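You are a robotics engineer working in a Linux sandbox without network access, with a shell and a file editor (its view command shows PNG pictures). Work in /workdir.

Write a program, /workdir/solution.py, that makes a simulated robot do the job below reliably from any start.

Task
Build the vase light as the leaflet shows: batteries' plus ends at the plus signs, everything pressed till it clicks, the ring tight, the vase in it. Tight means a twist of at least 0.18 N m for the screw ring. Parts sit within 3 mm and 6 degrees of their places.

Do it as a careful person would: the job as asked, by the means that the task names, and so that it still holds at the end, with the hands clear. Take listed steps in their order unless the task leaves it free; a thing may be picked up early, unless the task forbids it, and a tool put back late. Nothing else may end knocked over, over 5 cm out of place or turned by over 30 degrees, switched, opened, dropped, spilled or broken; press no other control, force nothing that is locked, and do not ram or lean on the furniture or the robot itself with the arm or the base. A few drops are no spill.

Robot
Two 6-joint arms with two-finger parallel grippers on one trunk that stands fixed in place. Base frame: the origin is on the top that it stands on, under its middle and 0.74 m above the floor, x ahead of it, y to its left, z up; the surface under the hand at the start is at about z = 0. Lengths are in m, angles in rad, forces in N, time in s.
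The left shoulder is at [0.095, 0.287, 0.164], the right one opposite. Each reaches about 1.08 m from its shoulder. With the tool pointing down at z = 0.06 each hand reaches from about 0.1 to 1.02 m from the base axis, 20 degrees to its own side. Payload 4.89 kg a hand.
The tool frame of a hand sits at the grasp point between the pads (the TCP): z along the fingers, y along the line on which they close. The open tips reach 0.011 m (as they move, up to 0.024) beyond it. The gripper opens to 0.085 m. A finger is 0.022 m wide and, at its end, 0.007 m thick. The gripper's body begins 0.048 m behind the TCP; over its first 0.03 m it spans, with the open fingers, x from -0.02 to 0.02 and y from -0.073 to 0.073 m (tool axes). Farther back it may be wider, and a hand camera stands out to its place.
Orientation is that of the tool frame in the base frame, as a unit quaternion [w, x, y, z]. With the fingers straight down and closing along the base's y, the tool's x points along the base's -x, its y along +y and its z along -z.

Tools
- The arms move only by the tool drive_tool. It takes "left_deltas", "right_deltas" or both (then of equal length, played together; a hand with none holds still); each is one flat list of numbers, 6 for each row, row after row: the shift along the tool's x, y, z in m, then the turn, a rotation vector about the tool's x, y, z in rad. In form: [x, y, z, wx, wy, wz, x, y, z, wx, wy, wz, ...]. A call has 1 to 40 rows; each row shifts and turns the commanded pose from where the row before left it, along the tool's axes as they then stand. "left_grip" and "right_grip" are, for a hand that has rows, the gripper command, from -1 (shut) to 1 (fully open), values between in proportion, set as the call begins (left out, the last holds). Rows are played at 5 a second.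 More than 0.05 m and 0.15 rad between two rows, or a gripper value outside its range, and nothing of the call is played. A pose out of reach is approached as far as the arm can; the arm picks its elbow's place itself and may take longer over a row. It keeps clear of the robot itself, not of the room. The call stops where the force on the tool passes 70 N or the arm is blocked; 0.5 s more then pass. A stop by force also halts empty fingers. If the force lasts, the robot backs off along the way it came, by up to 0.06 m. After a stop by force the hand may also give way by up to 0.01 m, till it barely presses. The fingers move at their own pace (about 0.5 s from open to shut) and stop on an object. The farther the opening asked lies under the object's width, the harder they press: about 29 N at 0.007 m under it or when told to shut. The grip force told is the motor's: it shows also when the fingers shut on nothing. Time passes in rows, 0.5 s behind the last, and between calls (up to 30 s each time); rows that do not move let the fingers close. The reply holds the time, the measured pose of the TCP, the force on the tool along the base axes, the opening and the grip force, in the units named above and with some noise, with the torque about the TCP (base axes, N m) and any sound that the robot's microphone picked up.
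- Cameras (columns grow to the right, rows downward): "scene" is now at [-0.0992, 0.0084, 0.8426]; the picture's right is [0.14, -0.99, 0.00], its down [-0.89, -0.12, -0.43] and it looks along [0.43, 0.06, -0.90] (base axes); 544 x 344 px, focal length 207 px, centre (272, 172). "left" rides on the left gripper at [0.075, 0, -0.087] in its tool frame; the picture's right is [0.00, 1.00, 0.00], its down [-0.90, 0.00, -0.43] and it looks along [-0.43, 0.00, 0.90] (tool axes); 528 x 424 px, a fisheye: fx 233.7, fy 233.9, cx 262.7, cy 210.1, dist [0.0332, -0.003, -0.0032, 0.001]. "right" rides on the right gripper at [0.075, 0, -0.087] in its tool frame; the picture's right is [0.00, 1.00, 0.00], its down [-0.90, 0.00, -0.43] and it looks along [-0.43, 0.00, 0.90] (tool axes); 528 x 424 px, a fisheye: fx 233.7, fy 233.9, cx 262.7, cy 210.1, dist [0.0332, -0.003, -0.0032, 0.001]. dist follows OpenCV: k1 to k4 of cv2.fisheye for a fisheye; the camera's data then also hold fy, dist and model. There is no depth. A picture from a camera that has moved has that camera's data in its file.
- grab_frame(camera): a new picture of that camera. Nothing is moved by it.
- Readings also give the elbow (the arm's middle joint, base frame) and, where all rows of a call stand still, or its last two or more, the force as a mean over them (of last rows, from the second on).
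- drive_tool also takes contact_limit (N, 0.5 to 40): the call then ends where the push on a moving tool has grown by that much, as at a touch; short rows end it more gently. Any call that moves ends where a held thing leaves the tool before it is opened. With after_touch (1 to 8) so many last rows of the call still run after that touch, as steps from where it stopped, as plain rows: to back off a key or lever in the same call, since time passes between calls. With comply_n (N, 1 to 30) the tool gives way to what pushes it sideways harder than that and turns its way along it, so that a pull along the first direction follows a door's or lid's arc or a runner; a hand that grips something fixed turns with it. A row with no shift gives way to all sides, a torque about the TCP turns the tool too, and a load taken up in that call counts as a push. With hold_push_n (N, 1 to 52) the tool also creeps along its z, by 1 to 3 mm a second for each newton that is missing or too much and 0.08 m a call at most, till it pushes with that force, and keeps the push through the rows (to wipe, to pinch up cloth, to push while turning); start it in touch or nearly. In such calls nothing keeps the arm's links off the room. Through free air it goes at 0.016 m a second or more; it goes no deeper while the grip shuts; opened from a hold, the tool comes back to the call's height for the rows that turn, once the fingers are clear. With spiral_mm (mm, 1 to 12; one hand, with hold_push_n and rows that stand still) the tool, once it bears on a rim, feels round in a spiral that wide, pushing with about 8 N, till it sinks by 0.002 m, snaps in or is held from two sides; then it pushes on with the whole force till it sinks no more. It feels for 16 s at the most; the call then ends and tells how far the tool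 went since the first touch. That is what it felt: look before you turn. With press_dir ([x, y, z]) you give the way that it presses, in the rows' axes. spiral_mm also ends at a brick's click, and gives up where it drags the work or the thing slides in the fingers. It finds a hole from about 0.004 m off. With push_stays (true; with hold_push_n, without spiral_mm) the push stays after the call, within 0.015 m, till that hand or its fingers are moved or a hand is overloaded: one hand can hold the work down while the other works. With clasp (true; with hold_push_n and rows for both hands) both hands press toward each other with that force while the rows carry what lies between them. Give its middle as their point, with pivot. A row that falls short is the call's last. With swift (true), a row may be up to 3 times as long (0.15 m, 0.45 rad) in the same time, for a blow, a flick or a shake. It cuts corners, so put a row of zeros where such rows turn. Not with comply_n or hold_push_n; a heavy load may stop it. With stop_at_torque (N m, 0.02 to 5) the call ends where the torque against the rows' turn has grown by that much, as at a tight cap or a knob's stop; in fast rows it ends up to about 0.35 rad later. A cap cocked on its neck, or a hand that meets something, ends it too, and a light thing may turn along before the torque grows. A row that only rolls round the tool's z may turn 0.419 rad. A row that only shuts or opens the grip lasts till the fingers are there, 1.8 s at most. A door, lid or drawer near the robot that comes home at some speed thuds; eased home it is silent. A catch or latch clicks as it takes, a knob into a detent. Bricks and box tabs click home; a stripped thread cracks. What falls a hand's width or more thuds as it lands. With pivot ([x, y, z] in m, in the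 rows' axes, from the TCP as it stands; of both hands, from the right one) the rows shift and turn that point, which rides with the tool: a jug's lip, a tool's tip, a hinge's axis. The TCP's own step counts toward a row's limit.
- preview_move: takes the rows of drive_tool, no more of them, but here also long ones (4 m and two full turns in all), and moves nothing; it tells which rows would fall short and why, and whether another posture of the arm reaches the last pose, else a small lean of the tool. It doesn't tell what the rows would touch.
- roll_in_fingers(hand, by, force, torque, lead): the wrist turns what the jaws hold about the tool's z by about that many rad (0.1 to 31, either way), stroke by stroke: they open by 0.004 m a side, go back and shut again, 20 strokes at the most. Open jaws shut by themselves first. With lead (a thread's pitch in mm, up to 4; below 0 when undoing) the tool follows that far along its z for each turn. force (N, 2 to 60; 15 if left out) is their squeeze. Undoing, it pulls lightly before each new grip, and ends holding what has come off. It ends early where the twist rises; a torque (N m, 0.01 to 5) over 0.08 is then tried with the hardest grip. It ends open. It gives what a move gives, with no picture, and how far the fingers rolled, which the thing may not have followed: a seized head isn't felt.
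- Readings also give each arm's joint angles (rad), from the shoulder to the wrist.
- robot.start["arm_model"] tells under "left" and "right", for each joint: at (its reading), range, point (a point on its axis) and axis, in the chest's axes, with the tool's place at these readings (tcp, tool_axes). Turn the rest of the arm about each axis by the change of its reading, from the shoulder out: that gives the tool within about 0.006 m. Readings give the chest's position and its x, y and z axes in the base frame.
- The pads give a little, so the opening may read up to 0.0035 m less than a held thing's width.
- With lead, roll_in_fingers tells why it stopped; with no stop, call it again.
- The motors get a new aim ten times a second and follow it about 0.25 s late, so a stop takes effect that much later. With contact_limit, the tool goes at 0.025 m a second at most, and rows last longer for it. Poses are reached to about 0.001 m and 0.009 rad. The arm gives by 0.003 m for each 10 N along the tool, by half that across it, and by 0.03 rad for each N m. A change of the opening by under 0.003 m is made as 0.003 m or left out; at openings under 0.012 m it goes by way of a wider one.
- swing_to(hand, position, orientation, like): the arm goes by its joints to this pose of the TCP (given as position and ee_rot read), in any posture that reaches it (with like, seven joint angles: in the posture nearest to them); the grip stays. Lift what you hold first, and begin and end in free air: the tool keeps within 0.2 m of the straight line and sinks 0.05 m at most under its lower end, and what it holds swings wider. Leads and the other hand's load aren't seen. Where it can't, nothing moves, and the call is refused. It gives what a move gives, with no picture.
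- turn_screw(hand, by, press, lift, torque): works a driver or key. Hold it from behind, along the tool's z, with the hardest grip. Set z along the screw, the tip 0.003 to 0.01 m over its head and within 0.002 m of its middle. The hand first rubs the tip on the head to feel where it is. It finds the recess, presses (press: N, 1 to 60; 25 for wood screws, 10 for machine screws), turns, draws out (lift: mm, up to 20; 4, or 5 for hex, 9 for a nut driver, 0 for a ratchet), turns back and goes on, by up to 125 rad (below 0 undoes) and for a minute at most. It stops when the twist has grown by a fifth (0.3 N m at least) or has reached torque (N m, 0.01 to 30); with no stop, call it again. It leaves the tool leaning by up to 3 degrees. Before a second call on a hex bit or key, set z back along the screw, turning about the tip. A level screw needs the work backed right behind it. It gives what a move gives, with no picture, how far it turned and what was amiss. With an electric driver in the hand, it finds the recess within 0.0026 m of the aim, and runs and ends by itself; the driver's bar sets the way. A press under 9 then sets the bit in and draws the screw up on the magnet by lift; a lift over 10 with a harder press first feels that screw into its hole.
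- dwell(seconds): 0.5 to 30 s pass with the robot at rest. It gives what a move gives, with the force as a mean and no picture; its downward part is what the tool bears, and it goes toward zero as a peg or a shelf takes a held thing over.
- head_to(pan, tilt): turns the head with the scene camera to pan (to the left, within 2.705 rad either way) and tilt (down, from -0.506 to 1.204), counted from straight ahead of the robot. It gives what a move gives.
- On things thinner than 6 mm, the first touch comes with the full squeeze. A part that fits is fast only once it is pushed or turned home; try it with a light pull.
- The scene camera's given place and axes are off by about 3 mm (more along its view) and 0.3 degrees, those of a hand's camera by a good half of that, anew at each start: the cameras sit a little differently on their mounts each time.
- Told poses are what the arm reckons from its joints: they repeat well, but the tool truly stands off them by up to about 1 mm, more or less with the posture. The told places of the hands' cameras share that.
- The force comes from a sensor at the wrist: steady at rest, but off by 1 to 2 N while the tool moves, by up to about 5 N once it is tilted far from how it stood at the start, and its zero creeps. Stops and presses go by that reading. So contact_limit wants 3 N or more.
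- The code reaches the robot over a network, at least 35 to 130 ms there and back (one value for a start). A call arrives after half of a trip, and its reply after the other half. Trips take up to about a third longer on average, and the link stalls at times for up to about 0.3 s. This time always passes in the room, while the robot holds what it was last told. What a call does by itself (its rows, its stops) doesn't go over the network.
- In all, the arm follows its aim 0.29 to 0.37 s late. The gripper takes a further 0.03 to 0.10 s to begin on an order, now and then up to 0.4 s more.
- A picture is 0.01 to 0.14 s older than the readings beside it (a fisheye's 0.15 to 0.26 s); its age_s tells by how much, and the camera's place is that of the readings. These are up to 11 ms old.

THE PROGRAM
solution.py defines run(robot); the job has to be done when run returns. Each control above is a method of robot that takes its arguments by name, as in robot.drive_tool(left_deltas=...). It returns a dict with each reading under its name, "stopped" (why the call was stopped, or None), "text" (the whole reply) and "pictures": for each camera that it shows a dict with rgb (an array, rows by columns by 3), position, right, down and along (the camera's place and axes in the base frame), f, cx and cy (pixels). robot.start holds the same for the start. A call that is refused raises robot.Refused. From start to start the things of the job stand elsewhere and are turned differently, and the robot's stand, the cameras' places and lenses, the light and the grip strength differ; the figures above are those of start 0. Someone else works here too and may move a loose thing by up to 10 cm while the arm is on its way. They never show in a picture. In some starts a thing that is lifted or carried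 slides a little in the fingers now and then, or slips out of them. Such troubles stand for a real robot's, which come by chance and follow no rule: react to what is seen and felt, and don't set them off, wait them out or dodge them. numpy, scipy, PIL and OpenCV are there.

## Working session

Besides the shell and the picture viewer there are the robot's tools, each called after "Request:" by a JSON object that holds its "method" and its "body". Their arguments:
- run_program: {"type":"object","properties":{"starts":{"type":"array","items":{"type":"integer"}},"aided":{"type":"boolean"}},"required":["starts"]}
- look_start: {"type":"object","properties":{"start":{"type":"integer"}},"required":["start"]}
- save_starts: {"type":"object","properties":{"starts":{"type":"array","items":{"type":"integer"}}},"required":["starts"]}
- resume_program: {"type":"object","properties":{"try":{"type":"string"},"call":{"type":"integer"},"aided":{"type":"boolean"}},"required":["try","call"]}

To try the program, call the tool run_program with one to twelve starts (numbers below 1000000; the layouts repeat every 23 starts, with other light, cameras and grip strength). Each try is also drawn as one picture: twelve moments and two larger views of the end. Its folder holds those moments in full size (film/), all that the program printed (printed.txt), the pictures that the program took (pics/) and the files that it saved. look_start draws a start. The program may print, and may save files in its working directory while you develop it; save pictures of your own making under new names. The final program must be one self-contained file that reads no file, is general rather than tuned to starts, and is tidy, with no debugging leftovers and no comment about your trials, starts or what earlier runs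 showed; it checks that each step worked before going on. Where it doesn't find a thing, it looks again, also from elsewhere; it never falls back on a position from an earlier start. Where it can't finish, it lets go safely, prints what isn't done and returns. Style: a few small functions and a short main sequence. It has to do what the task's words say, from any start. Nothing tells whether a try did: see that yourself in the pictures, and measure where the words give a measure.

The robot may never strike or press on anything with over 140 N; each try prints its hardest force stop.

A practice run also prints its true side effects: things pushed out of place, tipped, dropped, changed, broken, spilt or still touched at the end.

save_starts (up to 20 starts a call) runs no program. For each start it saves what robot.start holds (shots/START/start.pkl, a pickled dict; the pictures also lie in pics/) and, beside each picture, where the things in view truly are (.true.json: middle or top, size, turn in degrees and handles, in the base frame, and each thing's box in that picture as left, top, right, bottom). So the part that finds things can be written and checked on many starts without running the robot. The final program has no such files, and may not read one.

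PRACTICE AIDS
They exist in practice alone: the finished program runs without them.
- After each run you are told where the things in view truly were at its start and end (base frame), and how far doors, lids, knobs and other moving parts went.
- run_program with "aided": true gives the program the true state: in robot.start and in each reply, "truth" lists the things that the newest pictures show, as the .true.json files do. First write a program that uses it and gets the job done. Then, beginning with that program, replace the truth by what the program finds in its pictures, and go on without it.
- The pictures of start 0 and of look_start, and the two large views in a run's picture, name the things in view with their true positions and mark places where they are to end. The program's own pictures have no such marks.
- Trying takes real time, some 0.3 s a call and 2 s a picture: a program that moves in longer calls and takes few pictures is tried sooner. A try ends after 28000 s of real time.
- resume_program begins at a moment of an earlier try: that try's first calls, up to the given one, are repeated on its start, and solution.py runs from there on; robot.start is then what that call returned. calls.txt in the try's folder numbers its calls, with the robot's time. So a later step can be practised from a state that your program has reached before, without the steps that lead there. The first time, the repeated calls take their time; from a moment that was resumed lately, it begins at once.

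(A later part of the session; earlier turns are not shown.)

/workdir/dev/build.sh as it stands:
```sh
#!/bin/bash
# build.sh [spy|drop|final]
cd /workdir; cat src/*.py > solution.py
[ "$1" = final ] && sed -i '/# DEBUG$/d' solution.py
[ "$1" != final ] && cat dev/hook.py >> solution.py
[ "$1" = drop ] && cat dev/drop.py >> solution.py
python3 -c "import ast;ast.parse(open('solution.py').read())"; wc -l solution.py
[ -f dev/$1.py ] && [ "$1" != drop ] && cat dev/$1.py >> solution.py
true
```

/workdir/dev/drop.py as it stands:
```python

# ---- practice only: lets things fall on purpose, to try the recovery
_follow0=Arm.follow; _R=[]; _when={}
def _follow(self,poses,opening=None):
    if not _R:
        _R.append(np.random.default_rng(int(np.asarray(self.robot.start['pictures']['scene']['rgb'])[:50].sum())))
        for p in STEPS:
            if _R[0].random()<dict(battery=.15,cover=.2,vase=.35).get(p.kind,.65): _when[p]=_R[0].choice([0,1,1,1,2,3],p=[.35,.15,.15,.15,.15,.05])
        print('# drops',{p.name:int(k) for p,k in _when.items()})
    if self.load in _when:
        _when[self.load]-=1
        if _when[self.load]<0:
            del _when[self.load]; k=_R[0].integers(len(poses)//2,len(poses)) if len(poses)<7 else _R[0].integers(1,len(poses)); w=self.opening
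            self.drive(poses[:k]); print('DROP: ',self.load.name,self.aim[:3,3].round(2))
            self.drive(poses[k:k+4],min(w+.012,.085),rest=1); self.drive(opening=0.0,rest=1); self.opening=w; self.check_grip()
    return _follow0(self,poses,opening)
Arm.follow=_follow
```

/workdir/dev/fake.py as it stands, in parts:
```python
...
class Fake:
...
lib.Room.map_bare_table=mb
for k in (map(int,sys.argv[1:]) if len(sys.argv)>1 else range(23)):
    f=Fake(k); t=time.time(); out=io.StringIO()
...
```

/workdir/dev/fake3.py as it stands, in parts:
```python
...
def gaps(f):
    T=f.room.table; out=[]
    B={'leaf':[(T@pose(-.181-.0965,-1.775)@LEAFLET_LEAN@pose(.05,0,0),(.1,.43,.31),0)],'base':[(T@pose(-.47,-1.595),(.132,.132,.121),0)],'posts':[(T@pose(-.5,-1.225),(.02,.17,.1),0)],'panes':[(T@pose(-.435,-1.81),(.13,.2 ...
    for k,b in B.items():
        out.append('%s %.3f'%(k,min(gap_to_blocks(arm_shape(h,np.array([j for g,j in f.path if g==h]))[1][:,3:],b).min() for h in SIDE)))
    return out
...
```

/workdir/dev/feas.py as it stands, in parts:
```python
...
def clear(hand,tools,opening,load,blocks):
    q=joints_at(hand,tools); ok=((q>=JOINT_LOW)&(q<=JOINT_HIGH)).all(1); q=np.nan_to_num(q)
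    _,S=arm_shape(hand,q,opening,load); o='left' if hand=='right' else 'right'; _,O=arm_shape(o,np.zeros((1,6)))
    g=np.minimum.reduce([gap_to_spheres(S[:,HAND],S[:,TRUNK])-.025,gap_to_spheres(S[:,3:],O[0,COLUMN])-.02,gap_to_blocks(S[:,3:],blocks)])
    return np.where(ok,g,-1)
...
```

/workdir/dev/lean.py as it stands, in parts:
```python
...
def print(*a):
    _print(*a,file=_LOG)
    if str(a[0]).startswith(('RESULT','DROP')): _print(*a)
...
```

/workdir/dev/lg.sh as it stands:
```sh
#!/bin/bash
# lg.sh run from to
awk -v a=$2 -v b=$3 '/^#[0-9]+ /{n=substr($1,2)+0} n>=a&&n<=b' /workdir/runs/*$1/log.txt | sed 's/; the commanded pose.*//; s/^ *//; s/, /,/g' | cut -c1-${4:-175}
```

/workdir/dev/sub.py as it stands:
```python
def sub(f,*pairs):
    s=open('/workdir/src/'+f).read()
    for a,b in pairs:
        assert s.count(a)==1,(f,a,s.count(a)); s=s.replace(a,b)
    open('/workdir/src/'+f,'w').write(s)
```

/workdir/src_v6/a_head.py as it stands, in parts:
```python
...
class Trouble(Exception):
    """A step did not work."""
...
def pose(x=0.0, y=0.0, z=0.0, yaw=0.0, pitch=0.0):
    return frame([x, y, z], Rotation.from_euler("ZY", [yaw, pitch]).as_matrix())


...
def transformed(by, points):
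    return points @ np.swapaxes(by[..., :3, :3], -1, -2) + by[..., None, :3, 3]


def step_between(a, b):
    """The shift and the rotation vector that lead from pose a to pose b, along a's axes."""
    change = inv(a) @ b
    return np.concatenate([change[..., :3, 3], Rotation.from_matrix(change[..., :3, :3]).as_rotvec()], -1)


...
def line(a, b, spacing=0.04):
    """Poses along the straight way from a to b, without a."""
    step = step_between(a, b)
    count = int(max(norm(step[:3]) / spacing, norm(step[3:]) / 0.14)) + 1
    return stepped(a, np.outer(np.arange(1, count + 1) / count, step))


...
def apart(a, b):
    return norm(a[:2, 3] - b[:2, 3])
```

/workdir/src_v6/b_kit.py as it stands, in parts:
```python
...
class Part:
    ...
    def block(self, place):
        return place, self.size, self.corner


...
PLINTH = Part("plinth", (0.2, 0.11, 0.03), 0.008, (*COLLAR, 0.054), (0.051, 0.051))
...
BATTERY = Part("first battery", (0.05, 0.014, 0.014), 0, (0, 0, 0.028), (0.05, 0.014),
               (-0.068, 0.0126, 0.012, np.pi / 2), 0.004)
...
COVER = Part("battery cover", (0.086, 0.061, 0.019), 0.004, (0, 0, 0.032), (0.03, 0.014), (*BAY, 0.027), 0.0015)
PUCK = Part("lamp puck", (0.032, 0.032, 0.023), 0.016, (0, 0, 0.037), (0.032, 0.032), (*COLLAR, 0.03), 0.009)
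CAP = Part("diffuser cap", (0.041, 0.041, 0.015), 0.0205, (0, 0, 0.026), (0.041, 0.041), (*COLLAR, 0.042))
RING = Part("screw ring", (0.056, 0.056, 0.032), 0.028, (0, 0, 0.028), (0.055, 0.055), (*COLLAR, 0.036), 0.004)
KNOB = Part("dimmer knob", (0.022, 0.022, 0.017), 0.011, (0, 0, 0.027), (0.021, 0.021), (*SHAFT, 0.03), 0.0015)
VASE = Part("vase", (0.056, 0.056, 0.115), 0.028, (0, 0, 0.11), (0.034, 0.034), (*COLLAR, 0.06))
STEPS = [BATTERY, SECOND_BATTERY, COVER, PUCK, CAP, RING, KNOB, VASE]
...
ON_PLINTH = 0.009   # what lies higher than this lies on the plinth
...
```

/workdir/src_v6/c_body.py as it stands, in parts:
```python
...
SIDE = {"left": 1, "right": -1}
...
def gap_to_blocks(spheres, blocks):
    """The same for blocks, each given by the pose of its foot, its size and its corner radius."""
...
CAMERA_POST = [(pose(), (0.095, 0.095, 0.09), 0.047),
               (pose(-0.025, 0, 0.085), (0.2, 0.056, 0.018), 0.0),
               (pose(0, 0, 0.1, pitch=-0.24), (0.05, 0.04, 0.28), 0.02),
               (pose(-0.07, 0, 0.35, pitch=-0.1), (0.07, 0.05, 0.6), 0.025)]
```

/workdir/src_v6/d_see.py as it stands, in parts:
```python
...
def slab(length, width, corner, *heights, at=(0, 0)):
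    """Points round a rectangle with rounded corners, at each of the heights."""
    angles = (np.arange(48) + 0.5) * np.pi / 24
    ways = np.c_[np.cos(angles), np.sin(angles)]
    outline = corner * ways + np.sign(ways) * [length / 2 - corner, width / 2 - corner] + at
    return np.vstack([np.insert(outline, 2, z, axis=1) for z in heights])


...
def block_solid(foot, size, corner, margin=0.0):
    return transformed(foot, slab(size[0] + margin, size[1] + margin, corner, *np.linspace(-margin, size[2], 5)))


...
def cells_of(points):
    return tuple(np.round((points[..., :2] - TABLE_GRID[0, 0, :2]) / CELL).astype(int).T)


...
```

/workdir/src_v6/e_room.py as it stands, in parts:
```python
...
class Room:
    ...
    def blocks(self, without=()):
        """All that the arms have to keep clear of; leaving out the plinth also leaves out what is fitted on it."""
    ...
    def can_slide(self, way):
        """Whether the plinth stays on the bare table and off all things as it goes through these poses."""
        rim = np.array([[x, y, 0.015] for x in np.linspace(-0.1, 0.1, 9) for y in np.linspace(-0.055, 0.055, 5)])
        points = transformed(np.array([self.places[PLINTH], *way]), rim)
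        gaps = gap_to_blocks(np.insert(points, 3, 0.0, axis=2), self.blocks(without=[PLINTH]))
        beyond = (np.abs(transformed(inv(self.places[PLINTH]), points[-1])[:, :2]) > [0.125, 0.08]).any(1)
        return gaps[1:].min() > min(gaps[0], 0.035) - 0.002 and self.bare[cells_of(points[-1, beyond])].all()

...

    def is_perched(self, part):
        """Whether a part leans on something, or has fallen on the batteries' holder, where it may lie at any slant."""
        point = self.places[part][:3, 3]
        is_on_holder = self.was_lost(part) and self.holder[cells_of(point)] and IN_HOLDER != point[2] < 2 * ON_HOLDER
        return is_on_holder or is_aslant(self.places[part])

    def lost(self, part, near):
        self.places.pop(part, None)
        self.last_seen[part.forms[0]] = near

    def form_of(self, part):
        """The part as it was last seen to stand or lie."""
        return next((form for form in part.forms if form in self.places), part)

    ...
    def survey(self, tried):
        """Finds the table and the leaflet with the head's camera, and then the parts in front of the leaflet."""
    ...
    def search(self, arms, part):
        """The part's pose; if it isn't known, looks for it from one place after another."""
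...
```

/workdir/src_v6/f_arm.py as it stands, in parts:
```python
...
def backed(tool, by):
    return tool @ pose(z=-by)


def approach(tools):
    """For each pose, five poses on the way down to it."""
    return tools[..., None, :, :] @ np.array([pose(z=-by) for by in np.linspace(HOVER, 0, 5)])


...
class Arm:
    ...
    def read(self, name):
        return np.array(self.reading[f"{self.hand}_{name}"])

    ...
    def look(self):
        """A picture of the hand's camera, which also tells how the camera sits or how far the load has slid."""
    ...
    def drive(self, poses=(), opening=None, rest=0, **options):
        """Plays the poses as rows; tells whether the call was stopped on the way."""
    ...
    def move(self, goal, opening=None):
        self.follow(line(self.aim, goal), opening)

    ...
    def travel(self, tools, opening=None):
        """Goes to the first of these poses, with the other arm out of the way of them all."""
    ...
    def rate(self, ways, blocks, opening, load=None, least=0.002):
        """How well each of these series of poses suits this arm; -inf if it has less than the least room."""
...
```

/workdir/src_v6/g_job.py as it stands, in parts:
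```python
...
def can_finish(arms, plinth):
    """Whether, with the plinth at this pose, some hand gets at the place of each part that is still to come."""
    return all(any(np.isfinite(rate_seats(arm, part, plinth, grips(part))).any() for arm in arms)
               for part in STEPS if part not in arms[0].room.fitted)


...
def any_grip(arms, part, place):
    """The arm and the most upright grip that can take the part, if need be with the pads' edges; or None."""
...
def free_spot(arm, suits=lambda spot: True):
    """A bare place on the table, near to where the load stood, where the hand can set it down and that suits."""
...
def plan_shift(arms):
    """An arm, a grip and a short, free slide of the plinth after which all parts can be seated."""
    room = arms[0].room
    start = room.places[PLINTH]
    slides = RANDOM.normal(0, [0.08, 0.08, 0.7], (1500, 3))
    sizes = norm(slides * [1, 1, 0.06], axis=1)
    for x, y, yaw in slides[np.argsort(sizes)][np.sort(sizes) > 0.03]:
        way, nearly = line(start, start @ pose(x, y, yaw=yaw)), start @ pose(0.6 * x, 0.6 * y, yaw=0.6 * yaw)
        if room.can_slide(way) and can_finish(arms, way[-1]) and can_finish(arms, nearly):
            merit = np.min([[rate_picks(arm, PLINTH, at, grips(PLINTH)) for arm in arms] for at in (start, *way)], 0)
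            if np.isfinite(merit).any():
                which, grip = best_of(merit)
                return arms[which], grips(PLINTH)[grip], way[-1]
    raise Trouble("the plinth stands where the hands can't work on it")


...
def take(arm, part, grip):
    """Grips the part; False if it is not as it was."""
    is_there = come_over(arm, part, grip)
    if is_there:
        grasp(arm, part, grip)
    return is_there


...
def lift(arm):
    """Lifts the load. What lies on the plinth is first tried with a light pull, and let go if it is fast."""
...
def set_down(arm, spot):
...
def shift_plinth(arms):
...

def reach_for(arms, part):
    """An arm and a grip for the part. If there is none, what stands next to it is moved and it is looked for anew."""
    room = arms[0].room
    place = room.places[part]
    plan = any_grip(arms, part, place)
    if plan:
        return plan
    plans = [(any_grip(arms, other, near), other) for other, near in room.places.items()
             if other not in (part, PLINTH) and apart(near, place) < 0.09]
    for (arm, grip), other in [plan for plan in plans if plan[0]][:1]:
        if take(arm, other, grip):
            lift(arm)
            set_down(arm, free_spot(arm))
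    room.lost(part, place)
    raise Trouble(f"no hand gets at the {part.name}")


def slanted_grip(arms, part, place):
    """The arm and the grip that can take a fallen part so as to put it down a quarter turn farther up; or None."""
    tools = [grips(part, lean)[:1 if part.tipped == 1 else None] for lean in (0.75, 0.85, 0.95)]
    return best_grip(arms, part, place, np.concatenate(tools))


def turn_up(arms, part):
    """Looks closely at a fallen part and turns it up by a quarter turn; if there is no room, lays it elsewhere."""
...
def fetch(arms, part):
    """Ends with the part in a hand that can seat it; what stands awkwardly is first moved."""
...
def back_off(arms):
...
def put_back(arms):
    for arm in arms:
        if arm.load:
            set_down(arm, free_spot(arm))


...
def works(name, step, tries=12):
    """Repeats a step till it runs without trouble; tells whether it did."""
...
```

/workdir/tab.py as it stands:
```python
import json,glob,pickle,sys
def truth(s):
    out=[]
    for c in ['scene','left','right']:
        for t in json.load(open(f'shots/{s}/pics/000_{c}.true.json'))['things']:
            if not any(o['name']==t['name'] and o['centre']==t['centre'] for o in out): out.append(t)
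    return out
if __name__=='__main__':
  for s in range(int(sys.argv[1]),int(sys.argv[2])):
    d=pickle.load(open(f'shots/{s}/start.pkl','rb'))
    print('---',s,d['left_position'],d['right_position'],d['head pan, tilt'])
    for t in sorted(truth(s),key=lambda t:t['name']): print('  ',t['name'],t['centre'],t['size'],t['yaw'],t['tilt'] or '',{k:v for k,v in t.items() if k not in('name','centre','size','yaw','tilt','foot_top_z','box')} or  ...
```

```bash
cd /workdir/dev; cat lib.py | head -30; cat aided.py | head -60; cat layouts.py | head; cat allfake.sh; cat sub.py
```

```text
import sys,pickle,glob,os
sys.path.insert(0,'/workdir/dev'); sys.path.insert(0,'/workdir')
exec(compile(''.join(open(f).read() for f in sorted(glob.glob('/workdir/src/*.py'))),'core','exec'))
from sheet import sheet
def load(f): return pickle.load(open(f,'rb'))
def gam(im,g=0.7): return (255*(np.clip(im,0,255)/255.)**g).astype(np.uint8)
def tool_of(d,h): return frame(d[h+'_position'],Rotation.from_quat(np.roll(d[h+'_ee_rot'],-1)).as_matrix())
def spheres_of(d): return np.vstack([arm_shape(h,joints_at(h,tool_of(d,h)[None]),d[h+'_gripper_width'])[1][0] for h in SIDE])

# ---- offline only: the eyes are fed with the truth
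def true_pose(t):
    k=t['name'].split()[-1]; yaw=np.radians(t['yaw'])+(np.pi/2 if k=='battery' else 0)
    P=pose(*t['centre'][:2],t['centre'][2]-0.007 if k=='battery' else max(0,t['foot_top_z'][0]),yaw)
    if k=='battery' and abs(P[2,3]-IN_HOLDER)<.001: P[2,3]=IN_HOLDER
    return P
def _notice(self,picture,wanted=None):
    seen=[]
    for t in self.robot.truth:
        P=true_pose(t); k=t['name'].split()[-1]
        if 'holder' in t['name'] or t['name'].startswith(('corner','dome')): continue
        parts=[p for p in STEPS+[PLINTH] if p.kind==k and p not in self.fitted and p not in seen and not any(a.load==p for a in self.arms)]
        if k=='battery':
            if P[2,3]>0.0105: continue
            parts.sort(key=lambda p: apart(self.places[p],P) if p in self.places else 0.03)
        if parts and P[2,3]<0.02: self.places[parts[0]]=P; seen.append(parts[0]); self.first_seen.setdefault(parts[0],P)
    return seen
Room.notice=_notice; Arm.look=lambda self: self.robot.grab_frame(camera=self.hand)
Room.shows_vase=lambda *a:True
import sys; sys.path.insert(0,'.'); sys.path.insert(0,'dev')
from tab import truth
import numpy as np, pickle, os
def layout(s):
    out=[]
    for k in (s,s+23,s+46):
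        if os.path.exists(f'shots/{k}'):
            for t in truth(k):
                if not any(o['name']==t['name'] and np.linalg.norm(np.subtract(o['centre'],t['centre']))<0.005 for o in out): out.append(t)
    return out
cd /workdir; (timeout 500 python3 dev/fake.py 0 1 2 3 4 5 6 7 8 9 10 > /tmp/f1.txt 2>&1 & timeout 500 python3 dev/fake.py 11 12 13 14 15 16 17 18 19 20 21 22 > /tmp/f2.txt 2>&1; wait); cat /tmp/f1.txt /tmp/f2.txt | sed 's/calls.*pics [0-9]*//; s/(0.00,-*0) //g'| cut -c1-260
def sub(f,*pairs):
    s=open('/workdir/src/'+f).read()
    for a,b in pairs:
        assert s.count(a)==1,(f,a,s.count(a)); s=s.replace(a,b)
    open('/workdir/src/'+f,'w').write(s)
```

```bash
cd /workdir; export OMP_NUM_THREADS=1 OPENBLAS_NUM_THREADS=1; cat > dev/mc.py <<'E'
# parts that have come to rest against the plinth: is there a grip, and does a shift of the plinth help?
import sys; ARGS=sys.argv[1:]; sys.argv=sys.argv[:1]
src=open('/workdir/dev/fake.py').read().split('for k in (map')[0]; exec(src)
import collections
R=np.random.default_rng(1); tot=collections.Counter(); bad=collections.Counter(); still=collections.Counter()
forms=[BATTERY,COVER,COVER.forms[1],PUCK,PUCK.forms[1],CAP,RING,RING.forms[1],KNOB,KNOB.forms[1],VASE.forms[1]]
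for k in map(int,ARGS[1:]):
    f=Fake(k); room=Room(f); room.arms=arms=[Arm(f,h,room) for h in SIDE]; arms[0].other,arms[1].other=arms[1],arms[0]
    room.survey(0); base=dict(room.places); pl=base[PLINTH]
    if not can_finish(arms,pl): continue
    for form in forms:
        part=form.forms[0]; room.fitted=STEPS[:STEPS.index(part)]
        for _ in range(2):
            room.places={p:v for p,v in base.items() if p not in room.fitted and p!=part}
            while True:
                P=pl@pose(*R.uniform(-1,1,2)*[.17,.13],0,R.uniform(-3.2,3.2))
                pts=np.insert(transformed(P,slab(*form.size[:2],form.corner,0.005)),3,0,axis=1)[None]
                if 0.0002<gap_to_blocks(pts,[PLINTH.block(pl)])[0]<.003 and gap_to_blocks(pts,room.blocks())[0]>0: break
            room.places[form]=P; key=form.kind+'~'*form.tipped; tot[key]+=1
            if not any_grip(arms,form,P):
                bad[key]+=1
                if ARGS[0]=='shift':
                    t=time.time()
                    try:
                        goal=plan_shift(arms,form)[2]; room.places[PLINTH]=goal
                        ok=bool(any_grip(arms,form,P)); print(k,key,'shift',step_between(pl,goal)[[0,1,5]].round(3),ok,round(time.time()-t),flush=True)
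                    except Trouble as e: ok=False; print(k,key,e,round(time.time()-t),flush=True)
                    still[key]+=not ok
print({k:(tot[k],bad[k],still[k]) for k in tot})
E
(timeout 550 python3 dev/mc.py no 0 1 2 3 4 5 8 9 10 > /tmp/m1.txt 2>&1 & timeout 550 python3 dev/mc.py no 11 12 13 14 15 16 18 19 20 22 > /tmp/m2.txt 2>&1; wait); cat /tmp/m1.txt /tmp/m2.txt
```

```text
{'battery': (18, 4, 0), 'cover': (18, 1, 0), 'cover~~': (18, 6, 0), 'puck': (18, 0, 0), 'puck~': (18, 4, 0), 'cap': (18, 0, 0), 'ring': (18, 0, 0), 'ring~': (18, 0, 0), 'knob': (18, 0, 0), 'knob~': (18, 8, 0), 'vase~': (18, 7, 0)}
{'battery': (20, 5, 0), 'cover': (20, 0, 0), 'cover~~': (20, 8, 0), 'puck': (20, 0, 0), 'puck~': (20, 4, 0), 'cap': (20, 1, 0), 'ring': (20, 0, 0), 'ring~': (20, 1, 0), 'knob': (20, 2, 0), 'knob~': (20, 6, 0), 'vase~': (20, 10, 0)}
```

```bash
cd /workdir/dev; export OMP_NUM_THREADS=1 OPENBLAS_NUM_THREADS=1; python3 - <<'E'
from sub import sub
sub('e_room.py',
('''        """Whether the plinth stays on the bare table and off all things as it goes through these poses."""''',
 '''        """Whether the plinth can go through these poses, over the bare table, and end well clear of all things."""'''),
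('''        return gaps[1:].min() > min(gaps[0], 0.035) - 0.002 and self.bare[cells_of(points[-1, beyond])].all()''',
 '''        is_clear = gaps[1:].min() > min(gaps[0], 0.035) - 0.002 and gaps[-1] > 0.03
        return is_clear and self.bare[cells_of(points[-1, beyond])].all()'''))
sub('g_job.py',
('''    plans = [(any_grip(arms, other, near), other) for other, near in room.places.items()
             if other not in (part, PLINTH) and apart(near, place) < 0.09]
    for (arm, grip), other in [plan for plan in plans if plan[0]][:1]:
        if take(arm, other, grip):
            lift(arm)
            set_down(arm, free_spot(arm))
    room.lost(part, place)
''','''    if room.is_by_plinth(part):
        shift_plinth(arms)
    else:
        plans = [(any_grip(arms, other, near), other) for other, near in room.places.items()
                 if other not in (part, PLINTH) and apart(near, place) < 0.09]
        for (arm, grip), other in [plan for plan in plans if plan[0]][:1]:
            if take(arm, other, grip):
                lift(arm)
                set_down(arm, free_spot(arm))
    room.lost(part, place)
'''))
sub('e_room.py',
('''    def is_perched(self, part):''','''    def is_by_plinth(self, part):
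        """Whether a part lies on the table with less than a finger's room between it and the plinth."""
        outline = np.insert(block_solid(*part.block(self.places[part])), 3, 0.0, axis=1)[None]
        return (self.places[part][2, 3] < ON_PLINTH and PLINTH in self.places
                and gap_to_blocks(outline, [PLINTH.block(self.places[PLINTH])])[0] < 0.022)

    def is_perched(self, part):'''))
E
sed -i 's/plan_shift(arms,form)/plan_shift(arms)/' mc.py; cd ..
(timeout 570 python3 dev/mc.py shift 0 1 2 3 4 > /tmp/m1.txt 2>&1 & timeout 570 python3 dev/mc.py shift 11 12 13 14 15 > /tmp/m2.txt 2>&1; wait); cat /tmp/m1.txt /tmp/m2.txt
```

```text
0 battery shift [ 0.029  0.017 -0.383] True 0
0 cover~~ shift [-0.    -0.033 -0.217] True 0
0 knob~ shift [-0.008 -0.036 -0.012] True 0
0 vase~ shift [-0.007  0.032 -0.115] True 0
1 cover shift [ 0.001 -0.033 -0.347] True 0
1 cover~~ shift [-0.014 -0.015 -0.407] False 0
1 knob~ shift [ 0.    -0.027  0.234] True 0
1 vase~ shift [-0.052  0.016  0.227] True 0
2 battery shift [-0.012  0.009  0.471] True 0
2 knob~ shift [0.006 0.029 0.15 ] True 0
2 vase~ shift [ 0.012  0.007 -0.68 ] True 0
{'battery': (10, 2, 0), 'cover': (10, 1, 0), 'cover~~': (10, 2, 1), 'puck': (10, 0, 0), 'puck~': (10, 0, 0), 'cap': (10, 0, 0), 'ring': (10, 0, 0), 'ring~': (10, 0, 0), 'knob': (10, 0, 0), 'knob~': (10, 3, 0), 'vase~': (10, 3, 0)}
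11 cover~~ shift [ 0.009 -0.031  0.003] True 0
11 knob~ shift [ 0.019  0.023 -0.105] True 0
11 knob~ shift [-0.014 -0.028  0.149] True 0
11 vase~ shift [ 0.049 -0.013 -0.187] True 0
11 vase~ shift [-0.037  0.01   0.328] True 0
12 battery shift [0.03  0.004 0.117] False 0
12 battery shift [0.031 0.011 0.419] True 0
12 cover~~ shift [ 0.019 -0.014  0.313] False 0
12 cap shift [-0.013  0.026 -0.242] True 0
12 knob shift [0.027 0.017 0.185] True 0
12 vase~ shift [ 0.026 -0.008  0.274] True 0
12 vase~ shift [ 0.012 -0.004 -0.465] False 0
13 cover~~ shift [-0.026 -0.017 -0.344] True 0
14 battery shift [-0.019  0.011  0.498] True 0
14 cover~~ shift [ 0.003 -0.03  -0.041] True 0
14 vase~ shift [ 0.024  0.01  -0.543] True 0
15 cover~~ shift [ 0.005 -0.021  0.36 ] True 0
15 puck~ shift [-0.03  -0.006 -0.258] True 0
{'battery': (10, 3, 1), 'cover': (10, 0, 0), 'cover~~': (10, 5, 1), 'puck': (10, 0, 0), 'puck~': (10, 1, 0), 'cap': (10, 1, 0), 'ring': (10, 0, 0), 'ring~': (10, 0, 0), 'knob': (10, 1, 0), 'knob~': (10, 2, 0), 'vase~': (10, 5, 1)}
```

```bash
cd /workdir/dev; export OMP_NUM_THREADS=1 OPENBLAS_NUM_THREADS=1; python3 - <<'E'
from sub import sub
sub('e_room.py',
('''        is_clear = gaps[1:].min() > min(gaps[0], 0.035) - 0.002 and gaps[-1] > 0.03''',
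 '''        is_clear = gaps[1:].min() > np.clip(gaps[0] - 0.002, 0.003, 0.033) and gaps[-1] > 0.03'''),
('''for x in np.linspace(-0.1, 0.1, 9) for y in np.linspace(-0.055, 0.055, 5)])''','''for x in np.linspace(-0.1, 0.1, 17) for y in np.linspace(-0.055, 0.055, 9)])'''))
sub('g_job.py',
('''        way, nearly = line(start, start @ pose(x, y, yaw=yaw)), start @ pose(0.6 * x, 0.6 * y, yaw=0.6 * yaw)
''','''        way, nearly = line(start, start @ pose(x, y, yaw=yaw), 0.02), start @ pose(0.6 * x, 0.6 * y, yaw=0.6 * yaw)
'''))
E
cd ..; (timeout 570 python3 dev/mc.py shift 0 1 2 3 4 5 8 9 10 > /tmp/m1.txt 2>&1 & timeout 570 python3 dev/mc.py shift 11 12 13 14 15 16 18 19 20 22 > /tmp/m2.txt 2>&1; wait); grep -hv True /tmp/m1.txt /tmp/m2.txt; bash dev/allfake.sh | grep pli
```

```text
1 cover~~ shift [ 0.018 -0.034 -0.266] False 0
1 vase~ the plinth stands where the hands can't work on it 2
2 vase~ the plinth stands where the hands can't work on it 2
5 cover~~ shift [-0.013  0.025 -0.26 ] False 0
5 vase~ the plinth stands where the hands can't work on it 2
{'battery': (18, 4, 0), 'cover': (18, 1, 0), 'cover~~': (18, 6, 2), 'puck': (18, 0, 0), 'puck~': (18, 4, 0), 'cap': (18, 0, 0), 'ring': (18, 0, 0), 'ring~': (18, 0, 0), 'knob': (18, 0, 0), 'knob~': (18, 8, 0), 'vase~': (18, 7, 3)}
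12 battery shift [0.03  0.004 0.117] False 0
12 cover~~ shift [ 0.019 -0.014  0.313] False 0
12 vase~ shift [ 0.012 -0.004 -0.465] False 0
14 vase~ the plinth stands where the hands can't work on it 2
18 vase~ the plinth stands where the hands can't work on it 2
18 vase~ shift [ 0.016  0.024 -0.13 ] False 0
19 cover~~ shift [-0.027  0.014 -0.132] False 0
19 cover~~ shift [0.03  0.003 0.071] False 0
22 vase~ shift [-0.027 -0.015  0.227] False 0
{'battery': (20, 5, 1), 'cover': (20, 0, 0), 'cover~~': (20, 8, 3), 'puck': (20, 0, 0), 'puck~': (20, 4, 0), 'cap': (20, 1, 0), 'ring': (20, 0, 0), 'ring~': (20, 1, 0), 'knob': (20, 2, 0), 'knob~': (20, 6, 0), 'vase~': (20, 10, 5)}
6 cpu 42 t 432  r:pli (0.04,7) l:bat l:bat r:bat l:cov/0.4 l:cov r:puc r:cap/0.4 r:cap r:rin l:kno r:kno r:vas []
7 cpu 23 t 420  r:pli (0.03,-33) l:bat r:bat l:bat r:bat l:cov r:cov r:puc r:cap r:rin l:kno l:vas []
17 cpu 33 t 319  l:pli (0.03,5) l:bat l:bat l:cov r:puc r:cap r:rin l:kno r:kno r:vas []
21 cpu 22 t 379  l:pli (0.01,28) l:bat l:bat l:cov r:puc l:puc l:cap r:rin/0.2 l:rin l:kno l:vas []
```

```bash
cd /workdir/dev; export OMP_NUM_THREADS=1 OPENBLAS_NUM_THREADS=1; python3 - <<'E'
from sub import sub
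s=open('/workdir/src/g_job.py').read()
a=s.index('def reach_for'); b=s.index('def slanted_grip')
sub('g_job.py',(s[a:b],'''def make_room(arms, part, place):
    """Moves the plinth, or else another part, that stands next to this one."""
    room = arms[0].room
    if room.is_by_plinth(part):
        shift_plinth(arms)
        return
    plans = [(any_grip(arms, other, near), other) for other, near in room.places.items()
             if other not in (part, PLINTH) and apart(near, place) < 0.09]
    for (arm, grip), other in [plan for plan in plans if plan[0]][:1]:
        if take(arm, other, grip):
            lift(arm)
            set_down(arm, free_spot(arm))


def reach_for(arms, part):
    """An arm and a grip for the part. If there is none, room is made and the part is looked for anew."""
    place = arms[0].room.places[part]
    plan = any_grip(arms, part, place)
    if not plan:
        make_room(arms, part, place)
        arms[0].room.lost(part, place)
        raise Trouble(f"no hand gets at the {part.name}")
    return plan


'''))
E
cat > hem.py <<'E'

# ---- practice only: lets parts fall at the plinth's edge
def print(*a):
    _print(*a,file=_LOG)
    if str(a[0]).startswith(('RESULT',)) or 'no hand' in str(a[0]) or 'stands where' in str(a[0]): _print(*a)
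def _core_run(robot):
    room = Room(robot)
    room.arms = arms = [Arm(robot, hand, room) for hand in SIDE]
    arms[0].other, arms[1].other = arms[1], arms[0]
    works("survey", room.survey)
    R=np.random.default_rng(int(np.asarray(robot.start['pictures']['scene']['rgb'])[:50].sum()))
    used=[0]
    def get(part,tried):
        used[0]=tried
        if tried%4==3: room.snags.clear(); room.barred.clear()
        back_off(arms); put_back(arms)
        for _ in range(6):
            if room.form_of(part).tipped: turn_up(arms, room.form_of(part))
        fetch(arms,part)
    for part,n in ((BATTERY,3),(KNOB,2)):
      for k in range(n):
        if not any(a.load for a in arms) and not works(part.name,partial(get,part)): print('RESULT: failed after slip'); return
        arm=[a for a in arms if a.load][0]; pl=room.search(arms,PLINTH)
        for _ in range(200):
            at=pl@pose(*R.uniform(-1,1,2)*[.14,.095],0,R.uniform(-.6,.6)+np.pi*R.integers(2))
            pts=np.insert(transformed(at,slab(*part.size[:2],part.corner,0.005)),3,0,axis=1)[None]
            if not 0.0002<gap_to_blocks(pts,[PLINTH.block(pl)])[0]<.003 or gap_to_blocks(pts,CAMERA_POST)[0]<.05: continue
            T=pose(z=.04)@at@inv(arm.held); m=arm.rate(approach(T[None])[:,2:],room.blocks(),arm.opening,arm.load)
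            if np.isfinite(m).any(): break
        def drop(tried):
            arm.travel(approach(T)[2:]); arm.move(T)
        if not works('drop',drop,1): continue
        arm.drive(opening=arm.opening+.012,rest=2); arm.load=None; room.lost(part,arm.tool); arm.move(backed(T,.09)); arm.look()
        d=[((transformed(inv(pl),np.array([t['centre']]))[0]*1000).round().tolist(),t['tilt']) for t in robot.truth if t['name'].split()[-1]==part.kind][:2]
        ok=works(part.name,partial(get,part))
        print('RESULT: ',part.kind,d,used[0] if ok else 'FAIL',robot.n)
        if not ok: return
      if part==BATTERY: print('RESULT: seat',works(part.name,partial(fit,arms,part)))
E
cd ..; bash dev/build.sh spy
```

```text
1741 solution.py
```

Request:
{"method": "run_program", "body": {"starts": [325], "aided": true}}

```text
start 325: the program ran to its end; ended at 387 s after 221 calls; force stops 0; side effects: none; picture: runs/053_start325/film.png
truly, at the start (base frame, m): walnut plinth middle [0.5, 0.378, 0.021], turned 144.0 degrees; diffuser cap middle [0.405, 0.142, 0.008], turned 142.0 degrees; orange bud vase middle [0.213, 0.16, 0.058], turned 147.0 degrees; battery middle [0.581, 0.548, 0.015], turned -116.0 degrees; battery middle [0.562, 0.508, 0.015], turned -116.0 degrees; battery cover middle [0.32, 0.469, 0.01], turned 126.0 degrees; lamp puck middle [0.313, 0.256, 0.012], turned 126.0 degrees; screw ring middle [0.116, 0.076, 0.016], turned 75.0 degrees; dimmer knob middle [0.404, 0.559, 0.009], turned -18.0 degrees; leaflet middle [0.484, -0.04, 0.133], turned -146.0 degrees; cell holder middle [0.572, 0.529, 0.006], turned -116.0 degrees
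truly, at the end (base frame, m): walnut plinth middle [0.5, 0.378, 0.021], turned 144.0 degrees; orange bud vase middle [0.442, 0.405, 0.118], turned 156.0 degrees; battery cover middle [0.535, 0.338, 0.037], turned -36.0 degrees; screw ring middle [0.443, 0.405, 0.052], turned -68.0 degrees; dimmer knob middle [0.511, 0.415, 0.039], turned -36.0 degrees; cell holder middle [0.572, 0.529, 0.006], turned -116.0 degrees; leaflet middle [0.484, -0.04, 0.133], turned -146.0 degrees
not seen screw ring
form: ring 0->0 0.62 yaw 0 z0 true 0 off 0
cpu 16.4
```

```bash
cd /workdir; bash dev/build.sh hem
```

```text
1741 solution.py
```

Request:
{"method": "run_program", "body": {"starts": [326,329,332,335,339,342], "aided": true}}

```text
start 326: the program ran to its end; ended at 285 s after 176 calls; force stops 0; side effects: vl knob is still touched; picture: runs/054_start326/film.png
truly, at the start (base frame, m): walnut plinth middle [0.248, -0.095, 0.021], turned -21.0 degrees; diffuser cap middle [0.414, -0.172, 0.008], turned 26.0 degrees; orange bud vase middle [0.393, -0.352, 0.058], turned 9.0 degrees; battery middle [0.217, 0.249, 0.015], turned -97.0 degrees; battery middle [0.212, 0.205, 0.015], turned -97.0 degrees; battery cover middle [0.2, 0.428, 0.01], turned -87.0 degrees; lamp puck middle [0.211, 0.053, 0.012], turned -147.0 degrees; screw ring middle [0.05, -0.129, 0.016], turned -169.0 degrees; dimmer knob middle [0.325, 0.402, 0.009], turned -62.0 degrees; leaflet middle [0.634, -0.122, 0.133], turned -99.0 degrees
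truly, at the end (base frame, m): walnut plinth middle [0.247, -0.095, 0.021], turned -22.0 degrees; diffuser cap middle [0.414, -0.172, 0.008], turned 26.0 degrees; orange bud vase middle [0.393, -0.352, 0.058], turned 9.0 degrees; battery middle [0.188, -0.059, 0.019], turned -21.0 degrees; battery middle [0.212, 0.205, 0.015], turned -97.0 degrees; battery cover middle [0.2, 0.428, 0.01], turned -87.0 degrees; lamp puck middle [0.211, 0.053, 0.012], turned -147.0 degrees; screw ring middle [0.05, -0.129, 0.016], turned -169.0 degrees; dimmer knob middle [0.414, -0.068, 0.159], turned 143.0 degrees; leaflet middle [0.634, -0.122, 0.133], turned -99.0 degrees; cell holder middle [0.215, 0.228, 0.006], turned -97.0 degrees
RESULT:  battery [([-128.0, -5.0, 7.0], 12), ([-144.0, 267.0, 15.0], 11)] 0 36
RESULT:  battery [([-129.0, 19.0, 7.0], 10), ([-143.0, 267.0, 15.0], 11)] 0 55
RESULT:  battery [([126.0, -43.0, 7.0], 11), ([-143.0, 266.0, 15.0], 11)] 0 74
RESULT: seat True
RESULT:  knob [([-75.0, -83.0, 9.0], 0)] 1 136
RESULT:  knob [([89.0, 68.0, 9.0], 0)] 1 176

start 329: the program ran to its end; ended at 685 s after 334 calls; force stops 0; side effects: vl knob is still touched; picture: runs/054_start329/film.png
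truly, at the start (base frame, m): walnut plinth middle [0.284, 0.398, 0.021], turned -58.0 degrees; diffuser cap middle [0.414, 0.176, 0.008], turned 105.0 degrees; orange bud vase middle [0.119, -0.05, 0.058], turned -54.0 degrees; battery middle [0.616, 0.537, 0.015], turned -129.0 degrees; battery middle [0.588, 0.503, 0.015], turned -129.0 degrees; battery cover middle [0.531, 0.331, 0.01], turned -31.0 degrees; lamp puck middle [0.276, 0.043, 0.012], turned 179.0 degrees; screw ring middle [0.112, 0.067, 0.016], turned -85.0 degrees; dimmer knob middle [0.41, 0.495, 0.009], turned 143.0 degrees; leaflet middle [0.506, 0.034, 0.133], turned -128.0 degrees; cell holder middle [0.603, 0.521, 0.006], turned -129.0 degrees
truly, at the end (base frame, m): walnut plinth middle [0.285, 0.356, 0.021], turned -70.0 degrees; diffuser cap middle [0.414, 0.176, 0.008], turned 105.0 degrees; orange bud vase middle [0.119, -0.05, 0.058], turned -54.0 degrees; battery middle [0.616, 0.537, 0.015], turned -129.0 degrees; battery middle [0.273, 0.425, 0.019], turned -69.0 degrees; battery cover middle [0.488, 0.285, 0.01], turned -30.0 degrees; lamp puck middle [0.276, 0.043, 0.012], turned 179.0 degrees; screw ring middle [0.112, 0.067, 0.016], turned -85.0 degrees; dimmer knob middle [0.34, 0.205, 0.159], turned -162.0 degrees; leaflet middle [0.506, 0.034, 0.133], turned -128.0 degrees; cell holder middle [0.603, 0.521, 0.006], turned -129.0 degrees
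RESULT:  battery [([-53.0, 373.0, 15.0], 11), ([127.0, 46.0, 7.0], 11)] 0 68
RESULT:  battery [([-53.0, 373.0, 15.0], 11), ([127.0, -44.0, 7.0], 12)] 0 88
RESULT:  battery [([-52.0, 373.0, 15.0], 11), ([127.0, 14.0, 7.0], 14)] 0 107
RESULT: seat True
RESULT:  knob [([34.0, -67.0, 11.0], 90)] 2 288
RESULT:  knob [([-26.0, 131.0, 9.0], 0)] 4 334

start 332: the program ran to its end; ended at 517 s after 286 calls; force stops 0; side effects: vl knob is still touched; picture: runs/054_start332/film.png
truly, at the start (base frame, m): walnut plinth middle [0.397, 0.303, 0.021], turned 16.0 degrees; diffuser cap middle [0.194, 0.365, 0.008], turned -25.0 degrees; orange bud vase middle [0.282, 0.136, 0.058], turned -24.0 degrees; battery middle [0.618, 0.395, 0.015], turned -144.0 degrees; battery middle [0.582, 0.37, 0.015], turned -144.0 degrees; battery cover middle [0.612, 0.56, 0.01], turned 152.0 degrees; lamp puck middle [0.032, 0.125, 0.012], turned 8.0 degrees; screw ring middle [0.089, 0.273, 0.016], turned -88.0 degrees; dimmer knob middle [0.301, 0.503, 0.009], turned -23.0 degrees; leaflet middle [0.525, -0.01, 0.133], turned -132.0 degrees; cell holder middle [0.601, 0.383, 0.006], turned -144.0 degrees
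truly, at the end (base frame, m): walnut plinth middle [0.426, 0.308, 0.021], turned 16.0 degrees; diffuser cap middle [0.194, 0.365, 0.008], turned -25.0 degrees; orange bud vase middle [0.282, 0.136, 0.058], turned -24.0 degrees; battery middle [0.358, 0.3, 0.019], turned 16.0 degrees; battery middle [0.582, 0.37, 0.015], turned -144.0 degrees; battery cover middle [0.612, 0.56, 0.01], turned 152.0 degrees; lamp puck middle [0.032, 0.125, 0.012], turned 8.0 degrees; screw ring middle [0.089, 0.273, 0.016], turned -88.0 degrees; dimmer knob middle [0.3, 0.242, 0.158], turned 7.0 degrees; leaflet middle [0.525, -0.01, 0.133], turned -132.0 degrees; cell holder middle [0.601, 0.383, 0.006], turned -144.0 degrees
RESULT:  battery [([-128.0, -48.0, 7.0], 11), ([197.0, 12.0, 15.0], 11)] 0 55
RESULT:  battery [([127.0, 22.0, 7.0], 11), ([197.0, 13.0, 15.0], 11)] 0 72
RESULT:  battery [([127.0, -2.0, 7.0], 11), ([196.0, 12.0, 15.0], 11)] 0 89
RESULT: seat True
RESULT:  knob [([-146.0, 17.0, 9.0], 180)] 2 244
dimmer knob: no hand gets at the dimmer knob
RESULT:  knob [([-112.0, -32.0, 9.0], 0)] 3 286

start 335: the program ran to its end; ended at 465 s after 263 calls; force stops 0; side effects: vl knob is still touched; picture: runs/054_start335/film.png
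truly, at the start (base frame, m): walnut plinth middle [0.355, 0.337, 0.021], turned -117.0 degrees; diffuser cap middle [0.16, 0.228, 0.008], turned -71.0 degrees; orange bud vase middle [0.242, 0.04, 0.058], turned 70.0 degrees; battery middle [0.609, 0.427, 0.015], turned -145.0 degrees; battery middle [0.573, 0.402, 0.015], turned -145.0 degrees; battery cover middle [0.347, 0.581, 0.01], turned -54.0 degrees; lamp puck middle [0.21, 0.262, 0.012], turned 140.0 degrees; screw ring middle [0.073, 0.169, 0.016], turned -25.0 degrees; dimmer knob middle [0.585, 0.555, 0.009], turned -80.0 degrees; leaflet middle [0.522, 0.027, 0.133], turned -121.0 degrees; cell holder middle [0.592, 0.415, 0.006], turned -145.0 degrees
truly, at the end (base frame, m): walnut plinth middle [0.355, 0.338, 0.021], turned -116.0 degrees; diffuser cap middle [0.16, 0.228, 0.008], turned -71.0 degrees; orange bud vase middle [0.242, 0.04, 0.058], turned 70.0 degrees; battery middle [0.609, 0.427, 0.015], turned -145.0 degrees; battery middle [0.396, 0.393, 0.019], turned -117.0 degrees; battery cover middle [0.347, 0.581, 0.01], turned -54.0 degrees; lamp puck middle [0.21, 0.262, 0.012], turned 140.0 degrees; screw ring middle [0.073, 0.169, 0.016], turned -25.0 degrees; dimmer knob middle [0.149, 0.143, 0.159], turned -16.0 degrees; corner post middle [-0.057, -0.106, 0.054], turned -135.0 degrees; corner post middle [-0.092, -0.141, 0.054], turned -135.0 degrees; leaflet middle [0.522, 0.027, 0.133], turned -121.0 degrees; post holder middle [-0.11, -0.159, 0.012], turned -135.0 degrees
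RESULT:  battery [([-193.0, 184.0, 15.0], 11), ([-34.0, 76.0, 7.0], 10)] 0 55
RESULT:  battery [([-192.0, 187.0, 15.0], 11), ([129.0, 38.0, 7.0], 0)] 0 74
RESULT:  battery [([-194.0, 185.0, 15.0], 11), ([-125.0, 37.0, 7.0], 8)] 0 93
RESULT: seat True
RESULT:  knob [([107.0, -61.0, 9.0], 0)] 1 170
RESULT:  knob [([63.0, -67.0, 9.0], 180)] 2 263

start 339: the program ran to its end; ended at 557 s after 280 calls; force stops 0; side effects: vl knob is still touched; picture: runs/054_start339/film.png
truly, at the start (base frame, m): walnut plinth middle [0.3, 0.429, 0.021], turned -95.0 degrees; diffuser cap middle [0.253, 0.23, 0.008], turned -14.0 degrees; orange bud vase middle [0.231, 0.102, 0.058], turned 38.0 degrees; battery middle [0.633, 0.516, 0.015], turned -141.0 degrees; battery middle [0.598, 0.489, 0.015], turned -141.0 degrees; battery cover middle [0.528, 0.612, 0.01], turned -14.0 degrees; lamp puck middle [0.126, 0.043, 0.012], turned 116.0 degrees; screw ring middle [0.152, 0.184, 0.016], turned 21.0 degrees; dimmer knob middle [0.657, 0.64, 0.009], turned -123.0 degrees; leaflet middle [0.521, 0.032, 0.133], turned -117.0 degrees
truly, at the end (base frame, m): walnut plinth middle [0.315, 0.402, 0.021], turned -92.0 degrees; diffuser cap middle [0.253, 0.23, 0.008], turned -14.0 degrees; orange bud vase middle [0.231, 0.102, 0.058], turned 38.0 degrees; battery middle [0.633, 0.516, 0.015], turned -141.0 degrees; battery middle [0.329, 0.47, 0.019], turned -92.0 degrees; battery cover middle [0.528, 0.612, 0.01], turned -14.0 degrees; lamp puck middle [0.126, 0.043, 0.012], turned 116.0 degrees; screw ring middle [0.152, 0.184, 0.016], turned 21.0 degrees; dimmer knob middle [0.269, 0.267, 0.159], turned 62.0 degrees; leaflet middle [0.521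, 0.032, 0.133], turned -117.0 degrees; cell holder middle [0.617, 0.503, 0.006], turned -141.0 degrees
RESULT:  battery [([-116.0, 324.0, 15.0], 11), ([-126.0, 30.0, 7.0], 11)] 0 37
RESULT:  battery [([-116.0, 324.0, 15.0], 11), ([-128.0, 13.0, 7.0], 12)] 0 68
RESULT:  battery [([-123.0, 315.0, 16.0], 11), ([128.0, 17.0, 7.0], 12)] 0 88
RESULT: seat True
RESULT:  knob [([97.0, -111.0, 8.0], 180)] 3 255
RESULT:  knob [([135.0, -41.0, 9.0], 0)] 1 280

start 342: the program ran to its end; ended at 85 s after 43 calls; force stops 0; side effects: none; picture: runs/054_start342/film.png
truly, at the start (base frame, m): walnut plinth middle [0.322, 0.317, 0.021], turned -68.0 degrees; diffuser cap middle [0.311, 0.117, 0.008], turned -172.0 degrees; orange bud vase middle [0.244, 0.174, 0.058], turned 128.0 degrees; battery middle [0.595, 0.42, 0.015], turned -145.0 degrees; battery middle [0.559, 0.395, 0.015], turned -145.0 degrees; battery cover middle [0.433, 0.446, 0.01], turned -85.0 degrees; lamp puck middle [0.012, 0.124, 0.012], turned 45.0 degrees; screw ring middle [0.142, 0.289, 0.016], turned -64.0 degrees; dimmer knob middle [0.475, 0.243, 0.009], turned 171.0 degrees; leaflet middle [0.451, 0.004, 0.133], turned -128.0 degrees; cell holder middle [0.578, 0.408, 0.006], turned -145.0 degrees
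truly, at the end (base frame, m): walnut plinth middle [0.322, 0.317, 0.021], turned -68.0 degrees; diffuser cap middle [0.311, 0.117, 0.008], turned -172.0 degrees; orange bud vase middle [0.244, 0.174, 0.058], turned 128.0 degrees; battery middle [0.27, 0.433, 0.007], turned 177.0 degrees; battery middle [0.559, 0.395, 0.015], turned -145.0 degrees; battery cover middle [0.433, 0.446, 0.01], turned -85.0 degrees; lamp puck middle [0.012, 0.124, 0.012], turned 45.0 degrees; screw ring middle [0.142, 0.289, 0.016], turned -64.0 degrees; dimmer knob middle [0.475, 0.243, 0.009], turned 171.0 degrees; cell holder middle [0.578, 0.408, 0.006], turned -145.0 degrees
RESULT:  battery [([-127.0, -3.0, 7.0], 7), ([20.0, 249.0, 15.0], 11)] FAIL 43
```

```bash
cd /workdir; bash dev/lg.sh 054_start342 16 60 220 | head -70; cd dev; python3 pv.py 054_start342 $(ls ../runs/054_start342/p*.pkl | tail -3 | sed 's/.*p0*\([0-9]*\).pkl/\1/')
```

```text
#16 t29 l move<settle<grasp n3 [0.5956,0.4195,0.07] F [0.1,0.2,0.2] w 0.0273 0.0
#17 t32 l feel<lower<grasp n12 [0.5957,0.4193,0.0368] F [0.2,0.1,0.1] w 0.0273 0.0
#18 t33 l grasp<take<fetch n1 [0.5957,0.4193,0.0369] F [0.2,0.1,0.6] w 0.014 36.7
#19 t35 l move<lift<fetch n6 [0.5954,0.4192,0.1864] F [-0.1,0.5,-0.9] w 0.014 36.3
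#20 t39 l travel<set_down<fetch n15 [0.4705,0.3348,0.1782] F [-0.1,0.1,-0.5] w 0.014 37.0
#21 t41 l move<set_down<fetch n5 [0.4707,0.3348,0.0622] F [0.0,-0.2,0.0] w 0.014 36.7
#22 t44 l feel<lower<set_down n16 [0.4713,0.3348,0.0286] F [0.2,-0.2,0.8] w 0.014 36.5 stopped in row 14 (left hand): the force on the tool changed by as much as was asked
#23 t46 l feel<lower<set_down n5 [0.4713,0.3348,0.0286] F [0.0,0.2,0.9] w 0.014 36.4 stopped in row 3 (left hand): the force on the tool changed by as much as was asked
#24 t47 l release<set_down<fetch n1 [0.4713,0.3348,0.0286] F [0.0,0.1,-0.3] w 0.0195 0.2
#25 t49 l move<release<set_down n6 [0.471,0.3347,0.1786] F [0.4,-0.5,-0.3] w 0.02 0.0
#26 t52 l stand_aside<travel<home_in n10 [0.5998,0.6262,0.2308] F [-0.1,0.0,0.1] w 0.0195 0.1
#27 t55 r travel<home_in<come_over n10 [0.4708,0.3352,0.177] F [0.4,-0.3,0.1] w 0.0268 0.1
#28 pic right first battery ['home_in','come_over','take']
seen pli(-0.5 -0.4 0.6d) cov(-0.6 -1.2 -0.1d) bat(-0.6 -1.8 1.0d) kno(1.3 -0.5) bat(0.9 -1.4 0.5d)
#29 t57 r move<home_in<come_over n5 [0.5046,0.3564,0.0715] F [0.3,-0.2,0.3] w 0.0268 0.1
#30 pic right first battery ['home_in','come_over','take']
seen cov(-0.9 -0.2 -0.0d) bat(-0.1 -1.2 0.9d) kno(0.3 -0.5) bat(0.2 -0.9 0.2d)
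#31 t59 r move<home_in<come_over n3 [0.4701,0.3364,0.0721] F [0.7,-0.3,-0.9] w 0.0268 0.1
#32 t60 r move<settle<grasp n3 [0.4702,0.3363,0.0612] F [0.0,-0.1,0.0] w 0.0268 0.1
#33 t62 r move<settle<grasp n3 [0.4715,0.3357,0.0613] F [0.2,-0.4,-0.2] w 0.0268 0.0
#34 t65 r feel<lower<grasp n12 [0.4713,0.336,0.027] F [0.5,-0.2,-0.1] w 0.0268 0.1
#35 t66 r grasp<take<fetch n1 [0.4713,0.336,0.0271] F [0.3,-0.3,-0.1] w 0.014 37.2
#36 t68 r move<lift<fetch n6 [0.4716,0.3361,0.1779] F [0.1,-0.1,-1.4] w 0.014 36.9
#37 t75 l stand_aside<travel<drop n32 [-0.4239,0.7336,0.2297] F [-0.1,0.0,0.2] w 0.0195 0.0
#38 t78 r travel<drop n10 [0.2696,0.4332,0.1424] F [0.8,-0.7,-0.1] w 0.014 36.7
#39 t80 r move<drop n4 [0.2698,0.4333,0.0681] F [0.2,-0.4,-0.2] w 0.014 36.6
#40 t81 r  n2 [0.2698,0.4333,0.0681] F [0.4,-0.1,0.2] w 0.0255 0.0
#41 t83 r move n5 [0.27,0.4336,0.158] F [0.1,-0.3,-0.4] w 0.0255 0.1
#42 pic right first battery []
#43 t85 r rise<back_off<get n4 [0.2698,0.4328,0.2002] F [0.4,0.4,-0.3] w 0.0255 0.0
first battery: the right arm finds no free way
first battery: the right arm finds no free way
first battery: the right arm finds no free way
first battery: the right arm finds no free way
first battery: the right arm finds no free way
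first battery: the right arm finds no free way
first battery: the right arm finds no free way
first battery: the right arm finds no free way
first battery: the right arm finds no free way
first battery: the right arm finds no free way
first battery: the right arm finds no free way
first battery: the right arm finds no free way
RESULT:  battery [([-127.0,-3.0,7.0],7),([20.0,249.0,15.0],11)] FAIL 43
cpu 79.2
28 ['pli v0.87 s0.81 l0.87', 'cov v0.99 s0.94 l0.94', 'bat v0.82 s0.86 l0.86', 'kno v1.00 s0.91 l0.91', 'bat v1.00 s0.87 l0.89'] ['plinth', 'cover', 'battery', 'knob', 'battery']
30 ['pli v0.22 s0.77 l0.81', 'cov v0.91 s0.75 l0.75', 'bat v0.73 s0.85 l0.85', 'kno v1.00 s0.86 l0.86', 'bat v1.00 s0.82 l0.83'] ['cover', 'battery', 'knob', 'battery']
42 ['pli v0.85 s0.77 l0.90', 'cov v0.91 s0.92 l0.92', 'kno v0.54 s0.27 l0.81', 'rin v1.00 s0.86 l0.88'] ['plinth', 'cover', 'ring']
```

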